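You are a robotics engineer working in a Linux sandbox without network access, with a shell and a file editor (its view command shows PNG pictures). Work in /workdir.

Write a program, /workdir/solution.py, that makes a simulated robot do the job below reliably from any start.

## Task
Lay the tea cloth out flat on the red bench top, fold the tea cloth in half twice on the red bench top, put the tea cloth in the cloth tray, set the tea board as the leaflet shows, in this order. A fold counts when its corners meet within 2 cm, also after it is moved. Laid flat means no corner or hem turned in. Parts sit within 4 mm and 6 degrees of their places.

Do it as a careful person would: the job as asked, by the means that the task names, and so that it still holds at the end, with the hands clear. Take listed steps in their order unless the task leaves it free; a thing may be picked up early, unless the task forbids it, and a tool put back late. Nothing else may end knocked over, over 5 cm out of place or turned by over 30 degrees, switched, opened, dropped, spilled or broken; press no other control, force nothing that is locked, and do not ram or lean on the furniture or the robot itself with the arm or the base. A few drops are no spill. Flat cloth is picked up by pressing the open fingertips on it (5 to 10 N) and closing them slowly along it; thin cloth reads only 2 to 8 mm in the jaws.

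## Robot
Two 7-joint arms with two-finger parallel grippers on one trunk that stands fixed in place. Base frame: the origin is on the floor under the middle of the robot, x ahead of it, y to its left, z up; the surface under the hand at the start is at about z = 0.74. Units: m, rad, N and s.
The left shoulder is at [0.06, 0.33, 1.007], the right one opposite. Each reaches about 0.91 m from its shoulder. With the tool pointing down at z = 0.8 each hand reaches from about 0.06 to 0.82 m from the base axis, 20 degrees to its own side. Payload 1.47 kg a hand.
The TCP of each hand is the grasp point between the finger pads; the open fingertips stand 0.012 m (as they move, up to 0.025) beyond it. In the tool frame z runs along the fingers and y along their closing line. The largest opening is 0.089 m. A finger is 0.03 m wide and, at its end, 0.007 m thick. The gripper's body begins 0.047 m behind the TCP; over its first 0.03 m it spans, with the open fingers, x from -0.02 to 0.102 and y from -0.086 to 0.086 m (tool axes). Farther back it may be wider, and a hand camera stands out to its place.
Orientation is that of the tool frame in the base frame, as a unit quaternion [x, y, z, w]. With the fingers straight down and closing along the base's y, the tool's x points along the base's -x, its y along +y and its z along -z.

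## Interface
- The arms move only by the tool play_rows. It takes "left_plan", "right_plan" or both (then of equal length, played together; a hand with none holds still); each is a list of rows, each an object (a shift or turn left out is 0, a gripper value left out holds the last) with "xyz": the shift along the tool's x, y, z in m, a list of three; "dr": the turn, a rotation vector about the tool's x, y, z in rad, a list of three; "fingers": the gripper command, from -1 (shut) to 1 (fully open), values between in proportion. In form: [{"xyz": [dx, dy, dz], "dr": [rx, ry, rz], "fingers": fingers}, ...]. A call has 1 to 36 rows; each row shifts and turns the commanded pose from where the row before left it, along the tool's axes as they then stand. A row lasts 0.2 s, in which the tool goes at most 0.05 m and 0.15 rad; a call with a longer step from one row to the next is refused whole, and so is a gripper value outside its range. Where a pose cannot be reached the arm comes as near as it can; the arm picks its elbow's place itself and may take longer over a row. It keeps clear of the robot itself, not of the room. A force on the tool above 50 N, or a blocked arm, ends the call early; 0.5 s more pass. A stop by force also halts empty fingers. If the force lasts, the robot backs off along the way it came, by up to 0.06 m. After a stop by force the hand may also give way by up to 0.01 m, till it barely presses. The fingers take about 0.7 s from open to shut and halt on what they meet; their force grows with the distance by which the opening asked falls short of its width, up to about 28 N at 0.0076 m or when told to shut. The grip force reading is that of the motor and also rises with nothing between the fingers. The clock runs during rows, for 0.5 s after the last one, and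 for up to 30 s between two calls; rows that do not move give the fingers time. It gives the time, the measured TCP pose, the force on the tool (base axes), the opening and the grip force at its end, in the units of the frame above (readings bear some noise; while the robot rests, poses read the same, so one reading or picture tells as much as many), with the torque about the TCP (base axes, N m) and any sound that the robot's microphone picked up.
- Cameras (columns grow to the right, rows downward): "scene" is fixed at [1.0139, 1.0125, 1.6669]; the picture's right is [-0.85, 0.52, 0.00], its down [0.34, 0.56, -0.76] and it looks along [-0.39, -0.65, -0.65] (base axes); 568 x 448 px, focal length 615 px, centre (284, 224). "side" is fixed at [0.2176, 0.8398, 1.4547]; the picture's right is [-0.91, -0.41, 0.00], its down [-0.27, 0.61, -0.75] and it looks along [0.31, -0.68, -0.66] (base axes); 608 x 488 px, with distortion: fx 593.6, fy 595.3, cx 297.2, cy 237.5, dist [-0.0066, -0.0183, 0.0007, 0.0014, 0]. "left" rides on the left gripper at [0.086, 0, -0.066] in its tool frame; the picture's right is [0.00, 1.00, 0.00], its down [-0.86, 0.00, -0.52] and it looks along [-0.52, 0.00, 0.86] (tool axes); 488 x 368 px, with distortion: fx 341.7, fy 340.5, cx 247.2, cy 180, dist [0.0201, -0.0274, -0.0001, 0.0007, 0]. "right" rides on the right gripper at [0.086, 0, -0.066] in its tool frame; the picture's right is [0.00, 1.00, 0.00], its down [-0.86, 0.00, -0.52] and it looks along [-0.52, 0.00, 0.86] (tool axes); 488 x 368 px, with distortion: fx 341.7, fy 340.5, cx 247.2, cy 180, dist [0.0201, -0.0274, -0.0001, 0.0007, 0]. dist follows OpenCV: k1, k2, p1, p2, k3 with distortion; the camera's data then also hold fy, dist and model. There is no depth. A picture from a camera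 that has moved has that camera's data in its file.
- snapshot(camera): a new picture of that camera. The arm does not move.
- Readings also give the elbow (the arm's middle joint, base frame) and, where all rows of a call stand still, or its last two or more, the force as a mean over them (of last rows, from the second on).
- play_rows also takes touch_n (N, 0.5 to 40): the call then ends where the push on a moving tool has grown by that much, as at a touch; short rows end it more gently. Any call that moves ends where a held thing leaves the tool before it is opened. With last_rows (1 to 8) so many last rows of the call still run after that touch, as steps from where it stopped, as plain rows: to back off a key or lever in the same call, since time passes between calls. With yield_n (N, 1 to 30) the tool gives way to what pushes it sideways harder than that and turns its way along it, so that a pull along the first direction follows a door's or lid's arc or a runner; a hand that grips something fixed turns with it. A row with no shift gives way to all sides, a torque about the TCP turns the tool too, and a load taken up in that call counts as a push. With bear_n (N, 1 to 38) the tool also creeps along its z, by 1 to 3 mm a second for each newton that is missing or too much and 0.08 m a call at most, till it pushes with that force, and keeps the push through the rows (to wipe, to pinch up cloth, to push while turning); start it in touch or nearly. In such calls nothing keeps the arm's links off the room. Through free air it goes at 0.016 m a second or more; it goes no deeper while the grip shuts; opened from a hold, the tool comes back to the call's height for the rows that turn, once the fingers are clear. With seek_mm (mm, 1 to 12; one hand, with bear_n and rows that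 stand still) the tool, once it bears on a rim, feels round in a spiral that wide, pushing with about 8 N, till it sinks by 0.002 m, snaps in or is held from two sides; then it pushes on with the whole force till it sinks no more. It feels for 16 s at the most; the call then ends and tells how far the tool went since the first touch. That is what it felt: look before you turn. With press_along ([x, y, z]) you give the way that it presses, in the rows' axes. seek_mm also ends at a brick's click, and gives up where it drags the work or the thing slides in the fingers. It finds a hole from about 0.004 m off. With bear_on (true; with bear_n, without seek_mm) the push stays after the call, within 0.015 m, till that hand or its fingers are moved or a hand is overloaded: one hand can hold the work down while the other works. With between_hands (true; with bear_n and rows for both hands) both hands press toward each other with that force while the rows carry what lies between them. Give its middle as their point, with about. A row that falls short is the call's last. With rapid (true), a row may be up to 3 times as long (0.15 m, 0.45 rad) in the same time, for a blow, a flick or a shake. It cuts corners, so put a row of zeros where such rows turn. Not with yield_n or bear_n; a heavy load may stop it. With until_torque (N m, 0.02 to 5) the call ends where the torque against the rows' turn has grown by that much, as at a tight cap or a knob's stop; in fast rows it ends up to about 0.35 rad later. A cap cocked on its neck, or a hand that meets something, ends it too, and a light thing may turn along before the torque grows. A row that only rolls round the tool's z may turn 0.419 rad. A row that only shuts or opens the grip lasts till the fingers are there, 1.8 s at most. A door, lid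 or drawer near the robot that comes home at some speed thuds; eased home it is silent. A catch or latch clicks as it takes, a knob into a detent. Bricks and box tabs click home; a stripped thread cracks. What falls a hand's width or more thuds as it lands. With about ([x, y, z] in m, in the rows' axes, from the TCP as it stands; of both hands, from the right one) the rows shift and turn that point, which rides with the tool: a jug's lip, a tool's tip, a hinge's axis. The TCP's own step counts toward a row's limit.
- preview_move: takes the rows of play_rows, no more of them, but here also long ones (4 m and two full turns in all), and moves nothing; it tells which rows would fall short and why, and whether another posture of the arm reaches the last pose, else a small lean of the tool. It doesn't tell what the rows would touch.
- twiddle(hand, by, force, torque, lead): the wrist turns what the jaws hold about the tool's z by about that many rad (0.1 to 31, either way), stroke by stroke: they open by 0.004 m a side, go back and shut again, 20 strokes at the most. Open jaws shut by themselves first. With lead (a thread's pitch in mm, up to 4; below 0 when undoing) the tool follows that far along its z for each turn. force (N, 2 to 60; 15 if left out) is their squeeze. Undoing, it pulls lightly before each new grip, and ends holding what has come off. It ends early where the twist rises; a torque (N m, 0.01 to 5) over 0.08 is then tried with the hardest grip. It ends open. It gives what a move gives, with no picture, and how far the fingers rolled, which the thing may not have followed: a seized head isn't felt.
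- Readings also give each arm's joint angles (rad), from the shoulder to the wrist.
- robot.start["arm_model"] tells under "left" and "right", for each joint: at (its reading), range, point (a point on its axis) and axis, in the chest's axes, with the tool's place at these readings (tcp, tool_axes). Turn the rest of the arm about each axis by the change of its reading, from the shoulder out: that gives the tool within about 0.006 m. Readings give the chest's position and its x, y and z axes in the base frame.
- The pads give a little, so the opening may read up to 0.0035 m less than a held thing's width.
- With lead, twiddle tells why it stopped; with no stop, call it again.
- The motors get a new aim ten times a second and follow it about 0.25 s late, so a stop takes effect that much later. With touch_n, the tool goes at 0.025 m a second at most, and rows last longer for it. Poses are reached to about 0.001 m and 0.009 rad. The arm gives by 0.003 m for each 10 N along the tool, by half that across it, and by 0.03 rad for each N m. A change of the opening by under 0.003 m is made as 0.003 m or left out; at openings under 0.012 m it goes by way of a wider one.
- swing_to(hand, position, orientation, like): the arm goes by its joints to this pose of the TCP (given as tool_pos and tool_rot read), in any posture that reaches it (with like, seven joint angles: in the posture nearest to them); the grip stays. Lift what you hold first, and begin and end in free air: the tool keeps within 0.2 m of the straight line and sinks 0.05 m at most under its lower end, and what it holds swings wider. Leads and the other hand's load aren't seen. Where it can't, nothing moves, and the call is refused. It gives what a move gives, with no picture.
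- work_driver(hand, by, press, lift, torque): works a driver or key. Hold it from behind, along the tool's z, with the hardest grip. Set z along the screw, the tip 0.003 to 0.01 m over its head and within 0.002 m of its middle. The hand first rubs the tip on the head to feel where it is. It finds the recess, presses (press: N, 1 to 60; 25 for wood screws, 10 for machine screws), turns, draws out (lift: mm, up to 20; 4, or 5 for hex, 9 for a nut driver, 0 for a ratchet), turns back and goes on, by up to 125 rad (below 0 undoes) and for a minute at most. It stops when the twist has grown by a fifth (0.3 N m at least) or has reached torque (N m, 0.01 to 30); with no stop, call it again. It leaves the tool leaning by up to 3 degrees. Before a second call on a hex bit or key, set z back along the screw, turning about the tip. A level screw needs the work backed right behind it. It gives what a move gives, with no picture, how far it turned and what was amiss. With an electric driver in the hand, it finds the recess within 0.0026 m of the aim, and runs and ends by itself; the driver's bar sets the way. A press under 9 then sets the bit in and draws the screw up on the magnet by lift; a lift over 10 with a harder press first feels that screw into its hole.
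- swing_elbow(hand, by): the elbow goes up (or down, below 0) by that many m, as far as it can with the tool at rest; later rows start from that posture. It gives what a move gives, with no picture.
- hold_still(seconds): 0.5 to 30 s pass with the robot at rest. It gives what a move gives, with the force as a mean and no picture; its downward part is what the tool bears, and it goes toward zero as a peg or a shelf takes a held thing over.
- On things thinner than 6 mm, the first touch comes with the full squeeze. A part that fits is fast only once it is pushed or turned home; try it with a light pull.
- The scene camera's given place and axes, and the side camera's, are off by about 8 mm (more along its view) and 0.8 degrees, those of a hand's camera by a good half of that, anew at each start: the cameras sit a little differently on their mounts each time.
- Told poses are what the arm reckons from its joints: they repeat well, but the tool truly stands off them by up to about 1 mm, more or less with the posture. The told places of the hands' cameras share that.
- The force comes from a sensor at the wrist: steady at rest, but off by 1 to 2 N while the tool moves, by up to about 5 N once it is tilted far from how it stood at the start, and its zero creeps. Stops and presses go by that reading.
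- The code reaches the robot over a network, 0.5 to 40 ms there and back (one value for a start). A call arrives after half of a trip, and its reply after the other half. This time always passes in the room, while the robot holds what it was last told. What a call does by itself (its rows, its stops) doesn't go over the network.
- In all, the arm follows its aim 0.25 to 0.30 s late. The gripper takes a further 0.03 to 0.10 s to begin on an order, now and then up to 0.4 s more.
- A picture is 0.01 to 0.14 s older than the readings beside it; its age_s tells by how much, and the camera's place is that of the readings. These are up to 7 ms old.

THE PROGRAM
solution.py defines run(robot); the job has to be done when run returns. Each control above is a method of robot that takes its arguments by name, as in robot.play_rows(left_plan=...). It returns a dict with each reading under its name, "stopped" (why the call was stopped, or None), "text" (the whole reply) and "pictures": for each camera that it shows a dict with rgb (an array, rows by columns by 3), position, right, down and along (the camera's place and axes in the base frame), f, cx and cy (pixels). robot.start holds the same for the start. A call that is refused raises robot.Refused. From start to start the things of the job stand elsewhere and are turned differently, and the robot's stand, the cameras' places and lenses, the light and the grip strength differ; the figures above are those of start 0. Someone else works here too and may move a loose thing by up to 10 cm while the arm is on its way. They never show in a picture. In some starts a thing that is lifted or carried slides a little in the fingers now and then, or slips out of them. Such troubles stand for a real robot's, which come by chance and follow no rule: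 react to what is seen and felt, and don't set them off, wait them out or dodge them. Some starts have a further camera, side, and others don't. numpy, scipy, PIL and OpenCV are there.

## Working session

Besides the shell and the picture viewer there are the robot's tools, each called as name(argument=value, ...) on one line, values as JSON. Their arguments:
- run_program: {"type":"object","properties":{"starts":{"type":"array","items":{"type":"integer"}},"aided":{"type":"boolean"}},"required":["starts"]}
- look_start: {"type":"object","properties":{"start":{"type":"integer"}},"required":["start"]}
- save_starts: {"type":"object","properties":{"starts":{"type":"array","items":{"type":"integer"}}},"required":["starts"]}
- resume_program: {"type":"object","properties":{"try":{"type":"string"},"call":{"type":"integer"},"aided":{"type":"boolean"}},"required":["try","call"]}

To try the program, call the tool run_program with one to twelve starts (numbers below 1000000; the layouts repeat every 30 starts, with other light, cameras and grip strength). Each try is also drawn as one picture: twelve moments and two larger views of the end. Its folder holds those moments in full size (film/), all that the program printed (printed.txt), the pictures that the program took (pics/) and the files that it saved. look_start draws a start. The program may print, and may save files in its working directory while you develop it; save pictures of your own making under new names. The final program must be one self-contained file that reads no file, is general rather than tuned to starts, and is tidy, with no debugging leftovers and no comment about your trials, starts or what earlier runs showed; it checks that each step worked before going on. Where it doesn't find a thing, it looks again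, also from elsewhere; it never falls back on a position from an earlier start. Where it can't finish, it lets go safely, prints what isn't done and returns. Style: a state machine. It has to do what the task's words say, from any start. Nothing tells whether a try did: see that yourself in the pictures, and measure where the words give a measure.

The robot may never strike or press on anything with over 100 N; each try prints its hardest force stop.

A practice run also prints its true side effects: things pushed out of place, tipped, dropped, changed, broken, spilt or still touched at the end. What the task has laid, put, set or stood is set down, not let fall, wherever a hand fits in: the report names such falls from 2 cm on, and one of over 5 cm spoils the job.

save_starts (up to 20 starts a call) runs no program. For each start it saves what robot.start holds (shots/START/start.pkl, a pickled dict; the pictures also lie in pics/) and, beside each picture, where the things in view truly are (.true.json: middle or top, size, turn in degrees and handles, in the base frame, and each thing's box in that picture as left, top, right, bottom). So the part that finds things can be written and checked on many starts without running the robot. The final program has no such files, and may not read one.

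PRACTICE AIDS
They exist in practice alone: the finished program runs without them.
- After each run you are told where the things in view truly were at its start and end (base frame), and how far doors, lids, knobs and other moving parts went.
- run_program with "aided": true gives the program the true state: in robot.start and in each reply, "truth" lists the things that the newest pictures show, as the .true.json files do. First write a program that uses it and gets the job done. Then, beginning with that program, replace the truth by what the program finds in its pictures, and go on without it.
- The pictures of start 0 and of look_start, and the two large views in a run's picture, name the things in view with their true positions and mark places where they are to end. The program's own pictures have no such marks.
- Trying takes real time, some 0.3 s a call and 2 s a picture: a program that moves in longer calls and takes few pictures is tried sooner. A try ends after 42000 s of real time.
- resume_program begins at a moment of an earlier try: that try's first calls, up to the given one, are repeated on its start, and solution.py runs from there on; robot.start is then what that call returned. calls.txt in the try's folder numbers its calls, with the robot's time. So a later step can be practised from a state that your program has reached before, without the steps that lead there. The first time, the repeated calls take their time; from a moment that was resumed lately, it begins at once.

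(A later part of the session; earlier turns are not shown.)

```bash
cd /workdir; sed -n 1,470p dev/m_cloth.py
```

```text
CLOTH_SIDE = 0.295
CHECK = 0.0297
SHUT_TIP = tip_length(0.003)
PLEAT = 0.055
HEM_INSET = 0.014
BLUNT = 0.0105
TOW_RANGE = 0.085


def tips_at(hand, xy, height, yaw, lean=(0, 0)):
    """The pose with the shut fingertips at a height over a place of the bench."""
    return pose_at(hand, above(xy, height), yaw, lean, beyond=SHUT_TIP)


def outline_of(mask, grid):
    """The edge of a region, anticlockwise, as points 2 mm apart."""
    found = cv2.findContours(mask.astype(np.uint8), cv2.RETR_EXTERNAL, cv2.CHAIN_APPROX_NONE)[0]
    edge = max(found, key=len)[:, 0, ::-1].astype(float)
    edge = grid.low + grid.cell * ndimage.gaussian_filter1d(edge, 1.5, axis=0, mode="wrap")
    edge = np.vstack([edge, edge[:1]])
    run = np.r_[0, np.cumsum(norm(np.diff(edge, axis=0)))]
    even = np.arange(0, run[-1], 0.002)
    edge = np.c_[np.interp(even, run, edge[:, 0]), np.interp(even, run, edge[:, 1])]
    return edge if cv2.contourArea(edge.astype(np.float32), True) > 0 else edge[::-1]


def fit_line(points):
    way = np.linalg.svd(points - points.mean(0), full_matrices=False)[2][0]
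    return points.mean(0), way * np.sign(way @ (points[-1] - points[0]) + 1e-12)


def crossing(first, second):
    (p, e), (q, f) = first, second
    return p + e * np.linalg.solve(np.c_[e, -f], q - p)[0]


Hem = namedtuple("Hem", "way length")
Corner = namedtuple("Corner", "at hems skew index")


def corners_of(edge):
    """The corners of an outline, with the straight edges that leave them."""
    ahead, behind = np.roll(edge, -9, 0) - edge, np.roll(edge, 9, 0) - edge
    bend = np.arctan2(ahead[:, 0] * behind[:, 1] - ahead[:, 1] * behind[:, 0], (ahead * behind).sum(1)) % (2 * PI)
    corners = []
    for i in np.flatnonzero((bend == ndimage.minimum_filter1d(bend, 15, mode="wrap")) & (bend < 2.3)):
        lines, hems = [], []
        for way in (1, -1):
            points = edge[(i + way * np.arange(160)) % len(edge)]
            count = 10
            while count < 159:
                sag = (points[3:count + 1] - points[3]) @ across(unit(points[count + 1] - points[3]))
                if abs(sag).max() > 0.003 + 0.00005 * count:
                    break
                count += 1
            lines.append(fit_line(points[3:min(count, 36)]))
            hems.append(Hem(lines[-1][1], count * 0.002))
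        angle = np.arccos(np.clip(hems[0].way @ hems[1].way, -1, 1))
        if 0.5 < angle < 2.3:
            tip = crossing(*lines)
            corners.append(Corner(tip if norm(tip - edge[i]) < 0.008 else edge[i], hems, abs(angle - PI / 2), i))
    return corners


def quad_of(edge):
    """The four corners that the straight sides of a roughly rectangular outline make."""
    box = cv2.boxPoints(cv2.minAreaRect((edge * 1000).astype(np.float32))) / 1000
    lines = []
    for p, q in zip(box, np.roll(box, -1, 0)):
        along, off = (edge - p) @ unit(q - p) / norm(q - p), abs((edge - p) @ across(unit(q - p)))
        points = edge[(along > 0.1) & (along < 0.9) & (off < 0.03)]
        lines.append(fit_line(points if len(points) >= 10 else np.array([p, q])))
    return np.array([crossing(lines[i - 1], lines[i]) for i in range(4)])


def cloth_cells(view, grid, level):
    image, shown = view.plan(grid, BENCH_Z + level, view.tints())
    mask = shown & (image[..., 0] > 0.3) & (image[..., 1] > -0.17) & (image[..., 2] > -0.9)
    return ndimage.binary_opening(ndimage.binary_closing(mask, iterations=2))


def inward_of(edge, span):
    """The way into a region at each point of its outline."""
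    ways = np.roll(edge, -span, 0) - np.roll(edge, span, 0)
    return ways[:, ::-1] * [-1, 1] / norm(ways)[:, None]


def beat_along(edge, light, grid):
    """For each point of an outline, how well the check repeats along it: well at a hem, badly at a fold on the bias."""
    rows = grid.sample(light, edge[:, None] + np.arange(0.004, 0.021, 0.004)[:, None] * inward_of(edge, 5)[:, None])
    rows -= ndimage.gaussian_filter1d(rows, 7, axis=0, mode="wrap")
    wave = rows.mean(1) * np.exp(2j * PI * 0.002 * np.arange(len(edge)) / CHECK)
    real, imaginary, power = ndimage.gaussian_filter1d([wave.real, wave.imag, (rows ** 2).mean(1)], 10, mode="wrap")
    return 2 * (real ** 2 + imaginary ** 2) / (power + 1e-9)


class Sight:
    """The cloth as it lies in a picture."""

    def __init__(self, view, grid, allowed, level):
        image, shown = view.plan(grid, BENCH_Z + level)
        mask = largest(ndimage.binary_fill_holes(cloth_cells(view, grid, level) & allowed))
        self.area = mask.sum() * grid.cell ** 2
        if self.area < 0.004:
            raise Trouble("the cloth is not in view")
        self.edge = outline_of(mask, grid)
        self.beat = beat_along(self.edge, np.log(image[..., 0] + np.float32(10)), grid)
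        self.centre = grid.points()[mask].mean(0)
        depth = ndimage.distance_transform_edt(mask)
        self.core = grid.points()[depth > 0.8 * depth.max()]
        self.inner = grid.points()[depth > min(0.028 / grid.cell, 0.8 * depth.max())]
        room = ndimage.distance_transform_edt(shown & allowed) * grid.cell
        self.corners = [c for c in corners_of(self.edge) if grid.sample(room, c.at) > 0.004]
        self.quad = quad_of(self.edge)
        self.sides = norm(self.quad - np.roll(self.quad, 1, 0))
        self.middles = (self.quad + np.roll(self.quad, 1, 0)) / 2
        self.tips, self.cuts = map(np.array, zip(*[self.corner_near(i) for i in range(4)]))

    def corner_near(self, i):
        """Where the hems at a corner of the quad meet, and how far short of that the cloth ends."""
        corner = self.quad[i]
        out = unit(unit(corner - self.quad[i - 1]) + unit(corner - self.quad[i - 3]))
        at = np.argmax(self.edge @ out)
        lines = [fit_line(self.edge[(at + way * np.arange(14, 34)) % len(self.edge)]) for way in (1, -1)]
        if abs(lines[0][1] @ lines[1][1]) > 0.6:
            return corner, max((corner - self.edge[at]) @ out, 0.02)
        tip = crossing(*lines)
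        return tip, max((tip - self.edge[at]) @ out, (corner - self.edge[at]) @ out - 0.003)

    def dent(self):
        """How far the outline falls back from the quad, away from its corners."""
        inward = np.array([(self.edge - p) @ across(unit(q - p)) for p, q in zip(self.quad, np.roll(self.quad, -1, 0))])
        return abs(inward).min(0)[norm(self.edge[:, None] - self.quad).min(1) > 0.02].max()

    def open_share(self):
        return self.area / CLOTH_SIDE ** 2

    def fault_towards(self, way):
        """How much cloth is missing on the side that a way points to, and not on the side opposite."""
        ahead = (self.quad - self.centre) @ way > 0
        missing = np.clip(self.cuts - 0.007, 0, 0.03)
        return missing[ahead].sum() - missing[~ahead].sum() + np.clip(CLOTH_SIDE - 0.012 - np.ptp(self.edge @ way), 0, 0.03)

    def is_flat(self):
        return self.open_share() > 0.97 and self.sides.min() > 0.285 and self.cuts.max() < BLUNT and self.dent() < 0.008

    def is_stack(self):
        return 0.12 < self.sides.min() and self.sides.max() < 0.175 and self.dent() < 0.02

    def stretches(self):
        """Stretches of the outline that may be hems, as their likelihood and indices, the likeliest first."""
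        edge, count = self.edge, len(self.edge)
        ahead, behind = (np.roll(edge, -12, 0) - edge) @ [1, 1j], (edge - np.roll(edge, 12, 0)) @ [1, 1j]
        bend = np.angle(ahead / behind).clip(0, 1.5)
        total = np.r_[0, np.cumsum(np.tile(self.beat - 0.22, 3))] * 0.002
        first, steps = np.mgrid[:count, 60:152]
        last = (first + steps) % count
        scores = total[first + steps] - total[first] + norm(edge[last] - edge[first]) - 0.002 * steps + 0.02 * (bend[first] + bend[last])
        while scores.max() > 0.06:
            best = np.unravel_index(scores.argmax(), scores.shape)
            yield scores[best], (first[best] + np.arange(steps[best] + 1)) % count
            scores[abs((first + steps / 2 - first[best] - steps[best] / 2 + count / 2) % count - count / 2) < 70] = 0

    def span_and_sag(self, path):
        """How far apart the ends of a stretch are, and how far its points lie inward of the line between them."""
        points = self.edge[path] - self.edge[path[0]]
        return norm(points[-1]), points @ across(unit(points[-1]))

    def whole_hems(self):
        """The hems that lie nearly straight, anticlockwise: each end's place and the way along the hem from there."""
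        hems = []
        for score, path in self.stretches():
            span, sag = self.span_and_sag(path)
            if score > 0.085 and span > 0.235 and abs(sag).max() < 0.033:
                lines = [(self.edge[own[0]], *fit_line(self.edge[own[5:38]])) for own in (path, path[::-1])]
                hems.append([(middle + way * (way @ (end - middle)), way) for end, middle, way in lines])
        return hems

    def straight_sides(self):
        """The same for the sides of the quad, as far as the outline keeps to them."""
        hems = []
        for start, end in zip(self.quad, np.roll(self.quad, -1, 0)):
            way = unit(end - start) * np.sign(across(end - start) @ (self.centre - start))
            runs = (self.edge[abs((self.edge - start) @ across(way)) < 0.009] - start) @ way
            if len(runs) and np.ptp(runs) > 0.21:
                ends = [self.edge[np.argmin(norm(self.edge - start - run * way))] for run in (runs.min() + 0.02, runs.max() - 0.02)]
                hems.append([(ends[0] - 0.02 * way, way), (ends[1] + 0.02 * way, -way)])
        return hems

    def slack_hems(self):
        """Pairs of spots on the cloth that a slack hem may join, the likelier ones first."""
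        paths = [(1 + score, path) for score, path in self.stretches() if self.span_and_sag(path)[0] > 0.18]
        for p, q in permutations(self.corners, 2):
            path = (p.index + np.arange((q.index - p.index) % len(self.edge) + 1)) % len(self.edge)
            span, sag = self.span_and_sag(path)
            if len(path) < 165 and 0.11 < span < 0.25:
                straight = sum(min(hem.length, 0.1) for hem in p.hems + q.hems)
                paths.append((straight + 0.3 * self.beat[path].mean() - 0.2 * (p.skew + q.skew) - 3 * sag.max(), path))
        spots = self.edge + 0.018 * inward_of(self.edge, 9)
        return [spots[path[[0, -1]]] for _, path in sorted(paths, key=lambda option: -option[0])]


def side_bearing(hand):
    """The way in which a hand faces the cloth that hangs from the other."""
    return -SIDE[hand] * (PI / 2 - 0.2)


def hanging_mask(view):
    """The cloth that hangs into a picture taken from the side."""
    image = view.tints()
    mask = (image[..., 0] > 0.25) & (image[..., 1] > -0.15) & (view.clear > 0)
    return ndimage.binary_opening(ndimage.binary_closing(mask, iterations=2))


def hung_at(pose, offsets):
    """Where points of a hanging cloth are, given from the fingertips and turning with the hand."""
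    return pose[:3] + SHUT_TIP * rotation(pose)[:, 2] + offsets @ Rot.from_euler("z", pose[3]).as_matrix().T


def tip_from_views(views, clear):
    """The low point of a hanging cloth at which most pictures show a tip before the clear bench."""
    cells = np.mgrid[-0.14:0.14:0.004, -0.14:0.14:0.004, 0.012:0.13:0.004].reshape(3, -1).T
    offsets = cells - [0, 0, hung_at(views[-1][1], np.zeros(3))[2] - BENCH_Z]
    votes = np.zeros(len(cells))
    for view, pose in views:
        mask = hanging_mask(view)
        under = cv2.dilate(np.roll(mask, 1, 0).astype(np.uint8), np.ones((10, 21), np.uint8), anchor=(10, 9))
        tips = np.argwhere(mask & (under == 0))[:, ::-1]
        tips = tips[clear(view.ground(tips, BENCH_Z))] if len(tips) else tips
        pixels = view.project(hung_at(pose, offsets))
        if len(tips):
            votes += np.exp(-spatial.KDTree(tips).query(pixels, distance_upper_bound=30)[0] ** 2 / 200)
        votes -= np.minimum(lookup(ndimage.distance_transform_edt(~mask & (view.clear > 0)), pixels) / 20, 1) ** 2
    best = np.argmax(np.where(votes > 1.3, votes - 20 * cells[:, 2], -np.inf))
    dbg(log, "votes", votes[best], cells[best])
    return offsets[best] if votes[best] > 1.3 else None


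def lay_track(length, drag):
    """How far a hand still has to go, and its height, as it lays down what hangs from it."""
    arc = [(1.0, 1.0, 1.0), (0.66, 0.79, 0.5), (0.24, 0.39, 0.3), (0.06, 0.16, 0.2)]
    return ([(length + drag + 0.025, length + 0.025)]
            + [(length * far + drag * share, length * high) for far, high, share in arc] + [(0, 0.01)])


def scrape_track(far):
    """The same for a cloth whose end is let down over an edge so far away, and then drawn back across it."""
    return [(far - run, high) for run, high in ((-0.025, 0.31), (-0.025, 0.235), (0.07, 0.185), (0.17, 0.09), (0.215, 0.04), (far - 0.01, 0.03), (far, 0.01))]


class Cloth:
    """Looks at the cloth, pinches it and lets it go."""

    def __init__(self, arms, bench):
        self.arms, self.bench = arms, bench
        self.inward = {}

    def look(self, hand, at, distance=0.5, level=0.002, within=None):
        grid = Grid(at - 0.3, at + 0.3, 0.0015)
        self.arms.move({hand: view_pose(above(at - [0.06 * distance, 0], 0), distance, PI, hand=hand)}, width=OPEN)
        view = self.arms.view(hand)
        sight = Sight(view, grid, within.distance(grid.points()) < 0.04 if within else self.bench.open_cells(grid), level)
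        dbg(show_sight, self, view, sight, grid)
        return sight

    def retire(self, hands):
        self.arms.shift(hands, [0, 0, 0.1])
        self.arms.park(hands)

    def holds(self, hand):
        return 0.0006 < self.arms.width(hand) < 0.012

    def let_go(self):
        """Lays down whatever hangs from the hands, and takes them away."""
        arms, zone = self.arms, self.bench.zone
        holders = [hand for hand in HANDS if self.holds(hand) and arms.tip(hand)[2] > BENCH_Z + 0.04]
        away = [hand for hand in HANDS if hand not in holders and norm(arms.pose(hand)[:3] - arms.rest[hand][:3]) > 0.03]
        for hand in away:
            arms.grip([hand], np.clip(arms.width(hand) + 0.02, 0.05, OPEN))
        for hand in sorted(away, key=lambda hand: -arms.pose(hand)[0]):
            arms.shift([hand], [0, 0, max(BENCH_Z + 0.16 - arms.pose(hand)[2], 0)], step=0.02, rapid=False)
            arms.park([hand])
        if holders:
            arms.move({hand: [tips_at(hand, zone + [far, SIDE[hand] * 0.1], high, arms.pose(hand)[3])
                              for far, high in ((0.05, 0.3), (0.02, 0.15), (-0.1, 0.03))] for hand in holders}, step=0.03, rapid=False)
            arms.grip(holders, 0.05)
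            arms.shift(holders, [0, 0, 0.05], step=0.02, rapid=False)
            self.retire(holders)

    def grip_yaw(self, hand, place, way, turn=None):
        """The yaw for jaws that close along a way; with a turn, they are to lay out the cloth afterwards."""
        ends = [] if turn is None else [self.bench.zone + [x, SIDE[hand] * 0.15] for x in (-0.15, 0.15)]
        changes = np.array([0] + [turn + easy_yaw(hand, place) - easy_yaw(hand, end) for end in ends])

        def cost(yaw):
            strain = abs(twist(hand, place, yaw) + changes).max()
            facing = heading(yaw + (turn or 0))
            distances, heights = self.bench.surroundings(place - 0.09 * heading(yaw))
            return (max(strain, 2.2) + 10 * max(strain - 2.8, 0) + max(facing[1] * SIDE[hand], 0) + 0.05 * facing[0]
                    + 100 * max(0.045 - distances[heights > 0.07].min(), 0))
        return min((angle_of(way) + PI / 2, angle_of(way) - PI / 2), key=cost)

    def strain(self, places, yaws):
        """How hard it is for both hands to work at these places at once."""
        gap = min(arm_gap({hand: tips_at(hand, places[hand], z, yaws[hand]) for hand in HANDS}) for z in (0, 0.12))
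        return 10 * sum(max(reach(hand, places[hand]) - 0.66, 0) for hand in HANDS) + 100 * max(-0.003 - gap, 0)

    def pinch(self, grips, width, lead=1.0, lift=0.025):
        """Gathers a pleat. Each hand's grip is the place of its outer finger, the way to its inner
        finger and its yaw; with a lead of 1 the inner finger stays put, with 0 both move alike."""
        arms = self.arms
        ways = {}
        for hand, (place, inward, yaw) in grips.items():
            middle = place + inward * (width / 2 + 0.0035)
            ways[hand] = [pose_at(hand, above(middle, z), yaw, beyond=tip_length(width)) for z in (0.12, 0.035)]
        arms.move(ways, width=width)
        for hand in grips:
            arms.shift([hand], [0, 0, BENCH_Z - 0.008 - arms.tip(hand)[2]], step=0.005, touch_n=3)
        self.inward.update({hand: rotation(arms.pose(hand)).T @ np.r_[grips[hand][1], 0] for hand in grips})
        self.slide_jaws(grips, np.r_[np.arange(width, 0.0125, -0.006), 0], lead, 9)
        arms.shift(grips, [0, 0, lift], step=0.0125)
        dbg(st, arms, "held", grips)
        if not all(self.holds(hand) for hand in grips):
            raise Trouble("the pinch holds no cloth")

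    def slide_jaws(self, hands, widths, lead, force):
        plans = {hand: [{}, {}] + [{"fingers": finger_command(new), "xyz": (self.inward[hand] * lead * (old - new) / 2).tolist()}
                                   for old, new in zip(widths, widths[1:])] + [{}] for hand in hands}
        self.arms.play(plans, bear_n=force)

    def unpinch(self, hands, width=PLEAT, lead=1.0, floor=0.002):
        """Presses the pleats down and draws them out again."""
        arms = self.arms
        arms.move({hand: arms.pose(hand) + [0, 0, BENCH_Z + floor - arms.tip(hand)[2], 0, 0, 0] for hand in hands}, step=0.01)
        self.slide_jaws(hands, np.r_[0.003, np.arange(0.012, width + 0.008, 0.006)], lead, 6)
        arms.shift(hands, [0, 0, 0.04], step=0.02, rapid=False)

    def slip_off(self, hand, width, *then):
        """Opens a hand a little and draws it back along its fingers."""
        arms = self.arms
        arms.grip([hand], width)
        pose = arms.pose(hand)
        arms.move({hand: [pose - np.r_[0.033 * rotation(pose)[:, 2], 0, 0, 0], *then]}, step=0.02)


class Spreader(Cloth):
    """Gets the cloth to lie flat."""

    def take_up(self, sight, turn):
        """Takes the cloth by the top of a heap, or else by a pleat, and lifts it. Returns the hand."""
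        arms = self.arms
        place = sight.core[np.argmax(sight.core @ heading(turn))]
        hand = "left" if reach("left", place) < max(reach("right", place), 0.62) else "right"
        arms.move({OTHER[hand]: arms.rest[OTHER[hand]]})
        if sight.open_share() < 0.6 and sight.dent() > 0.02:
            arms.move({hand: [tips_at(hand, place, z, PI) for z in (0.13, 0.075)]}, width=0.04)
            arms.move({hand: tips_at(hand, place, 0.02, PI)}, step=0.005, touch_n=2)
            arms.grip([hand], 0)
            dbg(st, arms, "ridge", [hand])
        if not self.holds(hand):
            self.pinch({hand: (place - [0, 0.025], heading(PI / 2), PI)}, 0.043, 0)
        arms.move({hand: [tips_at(hand, place, 0.42, PI), self.hang(hand, 0.42)]}, step=0.03)
        return hand

    def hang(self, holder, height, turn=0.0):
        """The pose in which a hand lets the cloth hang over the work place."""
        return tips_at(holder, self.bench.zone, height, easy_yaw(holder, self.bench.zone) + SIDE[holder] * turn)

    def hanging_tip(self, holder, height):
        """Turns the hanging cloth before the other hand's camera. Returns its lowest tip."""
        arms, viewer, zone = self.arms, OTHER[holder], self.bench.zone
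        post = view_pose(above(zone, 0.1), 0.36, side_bearing(viewer), -0.55)
        plane = np.mgrid[-0.12:0.12:0.004, 0.004:0.1:0.004]
        plane = above(zone, 0) + plane[0, ..., None] * np.r_[across(heading(post[3])), 0] + plane[1, ..., None] * [0, 0, 1]
        for _ in range(5):
            arms.move({holder: self.hang(holder, height, 2.0), viewer: post})
            view = arms.view(viewer, 0.8)
            cloth = lookup(hanging_mask(view), view.project(plane))
            lowest = plane[cloth][:, 2].min() - BENCH_Z if cloth.sum() > 20 else 0.145
            height = float(np.clip(height + 0.055 - lowest, 0.16, 0.47))
            if 0.006 < lowest < 0.1:
                break
        views = []
        for turn in np.linspace(2.0, -1.0, 6):
            arms.move({holder: self.hang(holder, height, turn)})
            views.append((arms.view(viewer, 0.6), arms.pose(holder)))
        tip = tip_from_views(views, lambda points: abs(points[:, :2] - zone).max(1) < 0.22)
        dbg(check_tip, self, views, tip)
        if tip is None:
            raise Trouble("no tip of the hanging cloth shows")
        return tip

    def take_tip(self, holder, tip):
        """The free hand takes a hanging tip from the side, and the holder lets go. Returns who holds."""
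        arms, taker = self.arms, OTHER[holder]
        length = -tip[2]
        way = heading(side_bearing(taker))
        ahead = np.r_[way, 0]
        pose = min((self.hang(holder, length + 0.13, turn) for turn in np.linspace(-1.0, 2.2, 17)),
                   key=lambda pose: hung_at(pose, tip) @ ahead + 0.005 * heading(pose[3])[1] * SIDE[holder])
        aim = hung_at(pose, tip) + [0, 0, 0.012]

        def sideways(point):
            return pose_at(taker, point, angle_of(way), way * (PI / 2 - 0.3), beyond=0.008)

        arms.move({holder: pose, taker: sideways(aim - 0.15 * ahead + [0, 0, 0.04])})
        arms.move({taker: sideways(aim - 0.06 * ahead)}, width=0.075)
        arms.move({taker: sideways(aim)}, step=0.02)
        arms.grip([taker], 0)
        dbg(st, arms, "air")
        if not self.holds(taker):
            arms.shift([taker], -0.15 * ahead + [0, 0, 0.04], width=OPEN)
            return holder
        span = max(0.75 * length, 0.1)
        arms.move({hand: tips_at(hand, self.bench.zone + [0, SIDE[hand] * span / 2], 0.4, -SIDE[hand] * PI / 2, [0, -SIDE[hand] * 0.45])
                   for hand in HANDS}, step=0.03)
        arms.grip([holder], OPEN)
        arms.shift([holder], [0, SIDE[holder] * 0.15, 0.03])
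        return taker

    def look_past(self, holder):
        """Looks at the cloth with the free hand, and returns the corners that show."""
        corners = self.look(OTHER[holder], self.bench.zone - [0, SIDE[holder] * 0.03]).corners
        if not corners:
            raise Trouble("no corner of the cloth shows")
        return corners

    def hoist(self, holder):
        self.arms.move({holder: self.hang(holder, 0.44), OTHER[holder]: self.arms.rest[OTHER[holder]]})
        if self.arms.askew(holder):
            self.arms.swing(holder, self.hang(holder, 0.44))
        if not self.holds(holder):
            raise Trouble("the cloth has left the hand")

    def lay_kite(self, holder, length, turn):
        """Lays down what hangs from one hand, so that its lowest corner trails flat. Returns that corner."""
        bench, side = self.bench, SIDE[holder]
        end = np.array([max(bench.zone[0] - 0.2, bench.near + 0.01), bench.zone[1] + side * 0.15])
        while reach(holder, end) < 0.29:
            end[0] += 0.005
        depth = min(bench.far - 0.04, bench.zone[0] + 0.2) - end[0]
        trail = heading(-side * max(np.arccos(min(depth / (length + 0.07), 1)), 0.5))
        poses = [tips_at(holder, end + trail * far, high, -side * (PI / 2 + turn)) for far, high in lay_track(length, 0.045)]
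        self.hoist(holder)
        self.arms.move({holder: poses[0]})
        self.arms.move({holder: poses[1:]}, step=0.03)
        return max(self.look_past(holder), key=lambda corner: corner.at @ trail)

    def pinch_hem(self, hand, corner, hem, width, skip=0.0):
        """Pinches along a hem while the other hand holds the cloth."""
        way, other = corner.hems[hem].way, corner.hems[1 - hem].way
        place = corner.at + way * (0.008 + skip) + HEM_INSET * unit(other - way * (other @ way))
        turn = wrap(PI / 2 - angle_of(SIDE[hand] * (place + way * width - self.arms.tip(OTHER[hand])[:2])))
        self.pinch({hand: (place, way, self.grip_yaw(hand, place, way, turn))}, width)

    def side_corner(self, holder):
        """The corner that lies a hem's length from a hand, and the number of that hem; or None."""
        held, found = self.arms.tip(holder)[:2], []
        for corner in self.look_past(holder):
            aims = [hem.way @ unit(held - corner.at) for hem in corner.hems]
            hem = int(np.argmax(aims))
            if (0.2 < norm(held - corner.at) < 0.325 and corner.skew < 0.35 and aims[hem] > 0.8
                    and corner.hems[hem].length > 0.07 and corner.hems[1 - hem].length > 0.025):
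                found.append((corner, hem))
        return max(found, key=lambda option: option[0].at[0], default=None)

    def open_kite(self, holder, length, turn, least):
        """From a hold on one corner, lays the cloth out by a second one. Returns whether that one showed.
        It goes on only if the trailing corner has a straight hem of the least length."""
        hand = OTHER[holder]
```

```bash
cd /workdir; sed -n 471,870p dev/m_cloth.py
```

```text
        corner = self.lay_kite(holder, length, turn)
        hem = int(corner.hems[1].length > corner.hems[0].length)
        dbg(log, "kite", turn, [h.length for h in corner.hems])
        if corner.hems[hem].length < least:
            return False
        self.pinch_hem(hand, corner, hem, 0.07, np.clip(corner.hems[hem].length - 0.085, 0, 0.05))
        self.lay_pair(1, 0.255, 0.42, holder)
        self.unpinch([hand])
        self.retire([hand])
        found = self.side_corner(holder)
        if not found:
            return False
        corner, hem = found
        self.pinch_hem(hand, corner, hem, PLEAT)
        self.lay_pair(-1, 0.29, 0.32, holder, SIDE[holder] * 0.04)
        self.arms.grip([holder], 0.05)
        self.retire([holder])
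        self.unpinch([hand])
        self.retire([hand])
        return True

    def stretch(self, most):
        arms = self.arms
        apart = arms.tip("left") - arms.tip("right")
        arms.move({hand: arms.pose(hand) + np.r_[SIDE[hand] * unit(apart) * (most - norm(apart)) / 2, 0, 0, 0] for hand in HANDS},
                  step=0.005, touch_n=1.5)
        dbg(log, "stretch", norm(apart), norm(arms.tip("left") - arms.tip("right")))
        return norm(arms.tip("left") - arms.tip("right"))

    def lay_pair(self, trail, length, most, holder=None, aside=0.0, press=True):
        """Lifts what both hands hold, squares it to the robot and lays it down, trailing to +x or -x.
        A holder has a corner, not a pleat. Without one, the bench's edge scrapes out what is turned under."""
        arms, zone = self.arms, self.bench.zone
        apart = (arms.tip("left") - arms.tip("right"))[:2]
        middle = (arms.tip("left") + arms.tip("right"))[:2] / 2
        turn = wrap(PI / 2 - angle_of(apart))
        yaws = {hand: arms.pose(hand)[3] for hand in HANDS}
        turns = {hand: twist(hand, zone, -SIDE[hand] * PI / 2) - twist(hand, zone, yaws[hand]) if hand == holder else turn for hand in HANDS}

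        def both(centre, high, span, done, lean):
            line = heading(angle_of(apart) + done * turn)
            return {hand: tips_at(hand, centre + SIDE[hand] * line * span / 2, high, yaws[hand] + done * turns[hand],
                                  -SIDE[hand] * lean * line - [np.interp(centre[0], [0.15, 0.33], [0.8, 0]) * (high > 0.15), 0]) for hand in HANDS}

        def follow(stages, step):
            arms.move({hand: [stage[hand] for stage in stages] for hand in HANDS}, step=step)

        def crowding(end):
            places = [end + [0, SIDE[hand] * (most - 0.04 + 0.1 * (hand != holder)) / 2] for hand in HANDS]
            return max(0.025 - self.bench.surroundings(places)[0].min(), 0)

        x = max(zone[0] - trail * (CLOTH_SIDE / 2 - HEM_INSET), 0.28)
        end = min((np.array([x, zone[1] + aside + shift]) for shift in (0, 0.02, -0.02, 0.04, -0.04, 0.06, -0.06)), key=crowding)
        room = self.bench.far - 0.03 - end[0] if trail > 0 else end[0] - 0.2
        track = lay_track(length, np.clip(room - length - 0.025, 0.01, 0.05))
        if trail < 0 and not holder and end[0] - self.bench.near < 0.42:
            track = scrape_track(end[0] - self.bench.near)
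        start, top = end + [trail * track[0][0], 0], track[0][1] + 0.02
        span = min(norm(apart) - 0.005, 0.29)
        lifted = middle + 0.6 * (zone - middle)
        follow([both(middle, 0.08, span, 0, 0.1), both(lifted, top, span, 0, 0.2)]
               + [both(lifted + done * (start - lifted), top, span, done, 0.2) for done in (0.25, 0.5, 0.75, 1)], 0.035)
        span = self.stretch(most) - 0.004
        follow([both(end + [trail * far, 0], high, span, 1, 0.2 * min(high / 0.1, 1)) for far, high in track[:-1]]
               + [both(end, 0.028, span, 1, 0)] + press * [both(end, 0.006, span - 0.03, 1, 0)], 0.03)

    def drag(self, ways, width):
        """Presses each hand on the cloth at the first of its poses, and takes it through the others."""
        arms = self.arms
        arms.move({hand: [way[0] + [0, 0, z, 0, 0, 0] for z in (0.14, 0.05)] for hand, way in ways.items()}, width=width)
        for hand in ways:
            arms.shift([hand], [0, 0, -0.063], step=0.005, touch_n=3)
        dbg(st, arms, "pressed", list(ways))
        if max(arms.tip(hand)[2] for hand in ways) > BENCH_Z + 0.025:
            raise Trouble("something hard lies under the cloth")
        arms.move({hand: way + np.array([0, 0, arms.pose(hand)[2] - way[0][2], 0, 0, 0]) for hand, way in ways.items()}, step=0.015, bear_n=5)
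        dbg(st, arms, "drawn", list(ways))
        self.lift_off(list(ways))

    def lift_off(self, hands):
        """Takes hands off the cloth, slowly at first, and opens them in case it has caught between the fingers."""
        self.arms.nudge({hand: [np.array([0, 0, z]) for z in (0.0007,) * 5 + (0.01, 0.015)] for hand in hands})
        self.arms.grip(hands, 0.06)
        self.retire(hands)

    def slide_way(self, sight, points, way, most):
        """The poses, by hand, for sliding the cloth by the foremost of some points as far as there is room, and how far that is."""
        offsets = points - sight.centre
        place = points[np.argmax(offsets @ way - 0.7 * abs(offsets @ across(way)))]
        runs = np.linspace(0, max(most, 0), int(abs(most) / 0.02) + 2)
        outlines = sight.edge[::8] + runs[:, None, None] * way
        room = np.minimum(self.bench.surroundings(outlines)[0].min(-1), self.bench.inset(outlines))
        free = (room > np.minimum(room[0] - 0.002, 0.008)).all(1)
        options = []
        for hand, turn in product(HANDS, (0, 0.8, -0.8, 1.5, -1.5)):
            places = place + runs[:, None] * way
            poses = np.array([tips_at(hand, at, 0.003, easy_yaw(hand, places.mean(0)) + turn) for at in places])
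            gaps = self.bench.gaps(poses, 0.03)
            count = max(np.argmin(np.r_[free & (gaps > 0.007) & (abs(reach(hand, places) - 0.505) < 0.225), False]), 1)
            options.append((runs[count - 1] + min(gaps[:count].min(), 0.02) - 0.05 * abs(reach(hand, places).mean() - 0.47) - 0.003 * abs(turn),
                            {hand: poses[:count]}, runs[count - 1]))
        return max(options, key=lambda option: option[0])[1:]

    def slide_heap(self, sight):
        """Slides the cloth as it lies to the work place. Returns whether the way was free."""
        by = self.bench.zone - sight.centre
        ways, run = self.slide_way(sight, sight.core, unit(by), norm(by))
        dbg(log, "slide", by, run)
        if run > 0.03:
            self.drag(ways, 0.03)
        return run > 0.03

    def shift_heap(self, sight):
        """Slides the cloth away from what stands by it, or else lifts it away."""
        bench = self.bench
        options = [(way, *self.slide_way(sight, sight.core, way, 0.16)) for way in FAN[::2]]
        _, ways, run = max(options, key=lambda option: 2 * option[2] - norm(sight.centre + option[2] * option[0] - bench.zone))
        dbg(log, "shift", run)
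        if run > 0.07:
            self.drag(ways, 0.03)
            return
        places = bench.zone + np.mgrid[-0.1:0.11:0.02, -0.2:0.21:0.02].reshape(2, -1).T
        room = np.min([bench.surroundings(places)[0].min(-1), bench.inset(places), norm(places - sight.centre)], axis=0)
        hand = self.take_up(sight, 0)
        self.arms.move({hand: [tips_at(hand, places[np.argmax(room)], z, PI) for z in (0.42, 0.04)]}, step=0.03)
        self.arms.grip([hand], 0.05)
        self.arms.shift([hand], [0, 0, 0.05], step=0.02, rapid=False)
        self.retire([hand])

    def tow(self, sight, tried):
        """Slides the cloth away from a blunt corner or a short side, so that what is turned under rolls out.
        It favours ways that were not tried lately, and returns the one it took, or None."""
        middle = sight.quad.mean(0)
        blunt = np.clip((sight.cuts - 0.006) / 0.012, 0, 1.5)
        short = np.clip((CLOTH_SIDE - norm(sight.middles - np.roll(sight.middles, 2, 0))) / 0.02, 0, 1.5)
        options = []
        for start, need in zip([*sight.quad, *sight.middles], [*blunt, *(short + 0.4 * (blunt + np.roll(blunt, 1)))]):
            way, off = unit(middle - start), sight.centre - self.bench.zone
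            ways, run = self.slide_way(sight, sight.inner, way, np.sqrt(max(TOW_RANGE ** 2 - (off @ across(way)) ** 2, 0)) - off @ way)
            if run > 0.05:
                options.append(((need + 0.4) * min(run, 0.11) / (1 + 3 * sum(max(way @ old - 0.5, 0) * 2 for old in tried)), way, ways, run))
        if not options:
            return None
        _, way, ways, run = max(options, key=lambda option: option[0])
        dbg(log, "tow", way, run, list(ways), "blunt", blunt, "short", short)
        self.drag(ways, 0.03)
        return way

    def draw_ways(self, left, right, body):
        """The cost and each hand's poses for drawing two spots apart and square to the robot, in the work place."""
        middle, turn = (left + right) / 2, wrap(PI / 2 - angle_of(left - right))
        end = self.bench.zone + [0.11 * np.sign(across(left - right) @ (body - middle)), 0]
        shares = np.linspace(0, 1, 7)
        spans = np.maximum(np.interp(shares, [0, 0.4, 1], [0, 0.24, 0.275]), norm(left - right))

        def way(hand, offset):
            poses = []
            for share, span in zip(shares, spans):
                inward = -SIDE[hand] * turned(unit(left - right), share * turn)
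                spot, yaw = middle + share * (end - middle) - inward * span / 2, angle_of(inward) + offset
                lean = tips_at(hand, spot, 0, yaw, np.interp(span, [0.17, 0.26], [0.3, 0.01]) * inward)[4:]
                poses.append(tips_at(hand, spot + 0.027 * lean, 0.003, yaw, lean))
            twists = np.unwrap([twist(hand, pose, pose[3]) for pose in poses])
            return (0.3 * abs(offset) + 10 * max(abs(twists).max() - 2.6, 0) + 5 * max(norm(poses[0][4:]) - 0.5, 0)
                    + 1000 * max(0.012 - self.bench.gaps(poses, 0.014).min(), 0)), np.array(poses)

        costs, ways = zip(*[min((way(hand, offset) for offset in np.linspace(-1.5, 1.5, 7)), key=lambda option: option[0]) for hand in HANDS])
        gap = min(arm_gap(dict(zip(HANDS, poses))) for poses in zip(*ways))
        return sum(costs) + 0.5 * abs(turn) + 300 * max(-gap, 0), dict(zip(HANDS, ways))

    def draw_hem(self, sight, skip):
        """Presses on both ends of a hem and draws it straight, skipping so many of the likelier ones. Returns whether it had room."""
        pairs = sight.slack_hems()[:4]
        pairs = dbg(pick_pairs, self, sight, pairs, skip)
        for pair in pairs[skip:] + pairs[:skip]:
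            cost, ways = min((self.draw_ways(*ends, sight.centre) for ends in (pair, pair[::-1])), key=lambda option: option[0])
            dbg(log, "draw cost %.2f" % cost)
            if cost < 5:
                self.drag(ways, 0.014)
                return True
        return False

    def grips_at(self, hem, trail):
        """How hard it is to pinch both ends of a hem and to square it to the robot, so that the cloth trails along x; and the grips."""
        ends = dict(zip(HANDS, hem[::trail]))
        turn = wrap(PI / 2 - angle_of(ends["left"][0] - ends["right"][0]))
        grips = {}
        for hand, (at, way) in ends.items():
            place = at + 0.007 * way + trail * SIDE[hand] * HEM_INSET * across(way)
            grips[hand] = place, way, self.grip_yaw(hand, place, way, turn)
        strain = self.strain({hand: place + PLEAT * way for hand, (place, way, _) in grips.items()}, {hand: grips[hand][2] for hand in HANDS})
        return 0.5 * abs(turn) + strain + 9 * (abs(turn) > 2.2), grips

    def hem_grips(self, sight, trails=(1, -1), last_trail=0):
        """The grips and the way of trailing for each hem that both hands can take. On a cloth that is
        nearly flat, those come first that let its faults trail over the bench's edge, in another way than last time."""
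        found, sides = [], sight.straight_sides() if sight.open_share() > 0.8 else []
        for hem in sides or sight.whole_hems():
            options = [(*self.grips_at(hem, trail), trail) for trail in trails]
            dbg(log, "hem", hem[0][1], np.array([option[0] for option in options]))
            options = [(cost + 2 * (trail > 0 and bool(sides)), grips, trail) for cost, grips, trail in options if cost < 2.5]
            if options:
                cost, grips, trail = min(options, key=lambda option: option[0])
                inward = across(hem[0][1])
                cost += 2 * (inward[0] * last_trail > 0.7) - 300 * sight.fault_towards(inward)
                found.append((cost if sides else len(found), grips, trail))
        return [option[1:] for option in sorted(found, key=lambda option: option[0])]

    def lay_anew(self, grips, trail):
        """Takes the cloth by both ends of a hem and lays it out again."""
        self.pinch(grips, PLEAT)
        self.lay_pair(trail, 0.285, norm(self.arms.tip("left") - self.arms.tip("right")) + 0.03)
        self.unpinch(HANDS)
        self.retire(HANDS)

    def turn_over(self, grips):
        """Takes the cloth by a hem and lays it on its other face. That hem stays folded over."""
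        arms = self.arms
        self.pinch(grips, PLEAT)
        self.lay_pair(1, 0.285, norm(arms.tip("left") - arms.tip("right")) + 0.03, press=False)
        arms.grip(HANDS, 0.03)
        arms.move({hand: [arms.pose(hand) + [x, 0, z, 0, 0, 0] for x, z in ((-0.01, -0.017), (-0.06, -0.02))] for hand in HANDS}, step=0.012, rapid=False)
        self.lift_off(HANDS)

    def pull_apart(self, tips, cuts):
        """Holds the cloth down near the blunter of two opposite corners and draws out the other one."""
        arms = self.arms
        insets = 0.035 + np.minimum(2 * np.maximum(cuts - 0.005, 0), 0.12)
        insets[np.argmin(cuts)] += 0.008
        options = []
        for order in ((0, 1), (1, 0)):
            ends = dict(zip(HANDS, order))
            outward = {hand: unit(tips[end] - tips[1 - end]) for hand, end in ends.items()}
            places = {hand: tips[end] - insets[end] * outward[hand] for hand, end in ends.items()}
            yaws = {hand: self.grip_yaw(hand, places[hand], outward[hand]) for hand in HANDS}
            options.append((self.strain(places, yaws) - outward["left"][1], ends, outward, places, yaws))
        _, ends, outward, places, yaws = min(options, key=lambda option: option[0])
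        arms.move({hand: [tips_at(hand, places[hand], z, yaws[hand]) for z in (0.1, 0.025)] for hand in HANDS}, width=0)
        for hand in HANDS:
            arms.shift([hand], [0, 0, -0.033], step=0.005, touch_n=2)
        drawer = next(hand for hand in HANDS if ends[hand] == np.argmin(cuts))
        pull = np.clip(0.426 - norm(tips[0] - tips[1]), 0.007, 0.06)
        count = int(pull / 0.006) + 1
        arms.nudge({hand: [np.zeros(3)] + [np.r_[outward[hand] * pull / count * (hand == drawer), 0]] * count for hand in HANDS}, bear_n=4)
        dbg(st, arms, "pulled %.3f" % pull)
        self.lift_off(HANDS)

    def smooth(self, sight):
        """Draws out both diagonals, the one with the blunter corner last."""
        for i in sorted((0, 1), key=lambda i: sight.cuts[i::2].max()):
            self.pull_apart(sight.tips[i::2], sight.cuts[i::2])


class Strip:
    """The once-folded cloth. Places on it are given from its right loose corner: along the hems, and back to the fold."""

    def __init__(self, corners):
        self.corners, self.along = corners, unit(corners[1] - corners[0])
        self.back = -across(self.along)

    def at(self, a, b):
        return self.corners[0] + a * self.along + b * self.back

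    def holding(self, a, b, high, lean):
        """The pose in which the right hand keeps the short side square, with its fingers leaning along the hems."""
        slanted = rotation(np.r_[0, 0, 0, angle_of(-self.back), -P.slant * self.back])
        return tips_at("right", self.at(a, b), high, *attitude(Rot.from_rotvec(np.r_[lean * self.back, 0]).as_matrix() @ slanted))


class Folder(Cloth):
    """Folds the flat cloth and puts it away."""

    def fold_first(self, sight):
        """Lifts the middle line at both hems and lays the halves down together, keeping hold of it.
        Returns where the loose corners should lie."""
        arms = self.arms
        ends = {hand: sight.middles[np.argmax(SIDE[hand] * sight.middles[:, 1])] for hand in HANDS}
        line = unit(ends["left"] - ends["right"])
        ends = {hand: ends[hand] - SIDE[hand] * 0.012 * line for hand in HANDS}
        way, todo = across(line), HANDS
        for aside in (0, 0.003, -0.003):
            self.pinch({hand: (ends[hand] + way * (aside - 0.0235), way, angle_of(-SIDE[hand] * line)) for hand in todo}, 0.04, 0, 0.01)
            todo = [hand for hand in todo if arms.width(hand) > 0.005]
            if not todo:
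                break
            self.unpinch(todo, 0.04, 0)
        else:
            raise Trouble("the middle line does not come up cleanly")
        half = np.array([0, norm(ends["left"] - ends["right"]) / 2])
        track = lay_track(0.137, np.clip(self.bench.fold[0] - 0.41, 0.03, 0.06))
        ways = {}
        for hand in HANDS:
            lay = [tips_at(hand, self.bench.fold + SIDE[hand] * half - [far, 0], max(high, 0.02), -SIDE[hand] * PI / 2,
                           [-0.8 * (1 - (high - 0.01) / track[0][1]), 0]) for far, high in track]
            ways[hand] = [tips_at(hand, arms.tip(hand), 0.19, arms.pose(hand)[3]), lay[0] + [0, 0, 0.03, 0, 0, 0], *lay]
        arms.move({hand: way[:3] for hand, way in ways.items()}, step=0.03)
        arms.wait(0.5)
        arms.move({hand: way[3:] for hand, way in ways.items()}, step=0.02)
        return self.bench.fold + np.array([[-0.129, -CLOTH_SIDE / 2], [-0.129, CLOTH_SIDE / 2]])

    def loose_corners(self, expected):
        """The loose corners at the right and the left end of the once-folded cloth."""
        corners = self.look("left", expected.mean(0) + [0.04, 0], 0.42).corners
        found = np.array([min([corner.at for corner in corners] + [place + 1], key=lambda at: norm(at - place)) for place in expected])
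        dbg(log, "loose", found, "off", (found - expected) * 1000)
        if norm(found - expected).max() > 0.04:
            raise Trouble("the first fold is not clean")
        return found

    def take_side(self, corners):
        """The left hand raises the fold, so that the right can take the short side by its faces."""
        arms = self.arms
        self.slip_off("left", 0.016, tips_at("left", arms.tip("left") + [0.02, 0, 0], 0.12, -PI / 2))
        strip = Strip(self.loose_corners(corners))
        along, back, at = strip.along, strip.back, strip.at

        def ridge(a, b, high, lean=0.4):
            return tips_at("left", at(a, b), high, angle_of(-along), -0.5 * along - lean * back)

        def side(a, high=P.high):
            return pose_at("right", above(at(a, P.b), high), angle_of(-back) + P.roll, P.lean * along, tip_length(P.width))

        arms.move({"left": ridge(0.117, 0.135, 0.14)}, width=0.045)
        arms.move({"right": tips_at("right", at(0.024, 0.107), 0.06, angle_of(along), -0.5 * back), "left": ridge(0.117, 0.135, 0.1)}, step=0.02)
        arms.move({"left": ridge(0.085, 0.11, 0.025)}, step=0.015)
        arms.grip(["left"], 0)
        dbg(st, arms, "ridge", ["left"])
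        if not self.holds("left"):
            raise Trouble("the fold was missed")
        self.slip_off("right", 0.016, tips_at("right", at(-0.05, 0.13), 0.13, angle_of(along) + 0.3, 0.3 * along - 0.2 * back), side(-0.04, 0.1))
        arms.move({"left": ridge(*P.ridge)}, step=0.015)
        for depth in P.depths:
            arms.move({"right": side(-0.035, 0.04)}, width=P.width)
            dbg(side_shot, arms, "right", "raised")
            arms.move({"right": [side(-0.015), side(depth)]}, step=0.01)
            dbg(side_shot, arms, "right", "in")
            arms.grip(["right"], 0)
            dbg(st, arms, "side", ["right"])
            dbg(side_shot, arms, "right", "shut")
            if 0.0018 < arms.width("right") < 0.005:
                break
            arms.grip(["right"], P.width)
            arms.move({"right": side(-0.015)}, step=0.01, rapid=False)
        else:
            raise Trouble("the short side was not taken whole")
        arms.move({"right": strip.holding(depth - P.pull, P.chord, 0.026, 0.7), "left": ridge(0.077, 0.122, 0.018, 0.6)}, step=0.01)
        self.slip_off("left", 0.02, ridge(0.177, 0.14, 0.15, 0))
        arms.shift(["right"], np.r_[-P.tow * along, 0], step=0.01)
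        return strip.corners

    def fold_second(self, corners):
        """Turns over the short side that the right hand holds. Returns the middle of the folded cloth."""
        arms, strip = self.arms, Strip(self.loose_corners(corners))
        chord, length = strip.back @ (arms.tip("right")[:2] - strip.corners[0]), norm(strip.corners[1] - strip.corners[0])
        dbg(log, "chord %.3f tip to far end %.3f length %.3f" % (chord, norm(arms.tip("right")[:2] - strip.corners[1] - chord * strip.back), length))
        dbg(side_shot, arms, "right", "flat")
        arms.park(["left"])
        end = length - P.short
        way = [strip.holding(a, chord + b, high, lean) for a, b, high, lean in P.path(end)]
        dbg(carry_shots, self, strip, way)
        arms.move({"right": way}, step=0.02)
        dbg(scene_spread, arms, "held")
        self.slip_off("right", 0.02, tips_at("right", strip.at(end + 0.04, chord + 0.02), 0.11, angle_of(-strip.back)))
        self.retire(["right"])
        return strip.at(0.75 * length, CLOTH_SIDE / 4)

    def squeeze_edge(self, edge, way, yaw):
        """Takes all layers at an edge, with one finger on them and the other on the bench. Returns how far in it holds."""
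        arms = self.arms
        for depth in (0.043, 0.05, 0.038):
            width = depth + 0.008
            middle = edge + way * (depth - width / 2)
            arms.move({"left": [pose_at("left", above(middle, z), yaw, 0.1 * way, tip_length(width)) for z in (0.08, 0.035)]}, width=width)
            arms.shift(["left"], [0, 0, BENCH_Z - 0.008 - arms.tip("left")[2]], step=0.005, touch_n=3)
            self.inward["left"] = rotation(arms.pose("left")).T @ np.r_[way, 0]
            self.slide_jaws(["left"], np.r_[np.arange(width, 0.0125, -0.004), 0], 1, 7)
            dbg(st, arms, "shut", ["left"])
            arms.shift(["left"], [0, 0, 0.015], step=0.0075)
            dbg(st, arms, "edge", ["left"])
            if 0.0028 < arms.width("left") < 0.0085:
                return depth
            self.unpinch(["left"], width, 1, 0.004)
        raise Trouble("the grip does not hold all layers")

    def stow(self, edge, places, yaws):
        """Takes the folded cloth by the edge of its first fold and draws it over the bench and the tray's rim."""
        arms = self.arms
        ways = np.c_[np.cos(yaws), np.sin(yaws)]
        arms.move({"left": tips_at("left", edge, 0.14, yaws[0] + PI / 2)})
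        depth = self.squeeze_edge(edge, -ways[0], yaws[0] + PI / 2)
        spots = places + ((arms.tip("left")[:2] - places[0]) @ ways[0]) * ways
        to_go = np.r_[np.cumsum(norm(np.diff(spots, axis=0))[::-1])[::-1], 0]
        heights = np.interp(to_go, [0, 0.03, 0.08, 0.2, 0.28], [0.016, 0.04, 0.06, 0.06, 0.02])
        poses = [tips_at("left", spot, height, yaw + PI / 2, -0.1 * way) for spot, height, yaw, way in zip(spots, heights, yaws, ways)]
        arms.move({"left": poses[1:]}, step=0.02)
        dbg(st, arms, "in tray", ["left"])
        self.unpinch(["left"], depth + 0.004, 1, 0.009)
```

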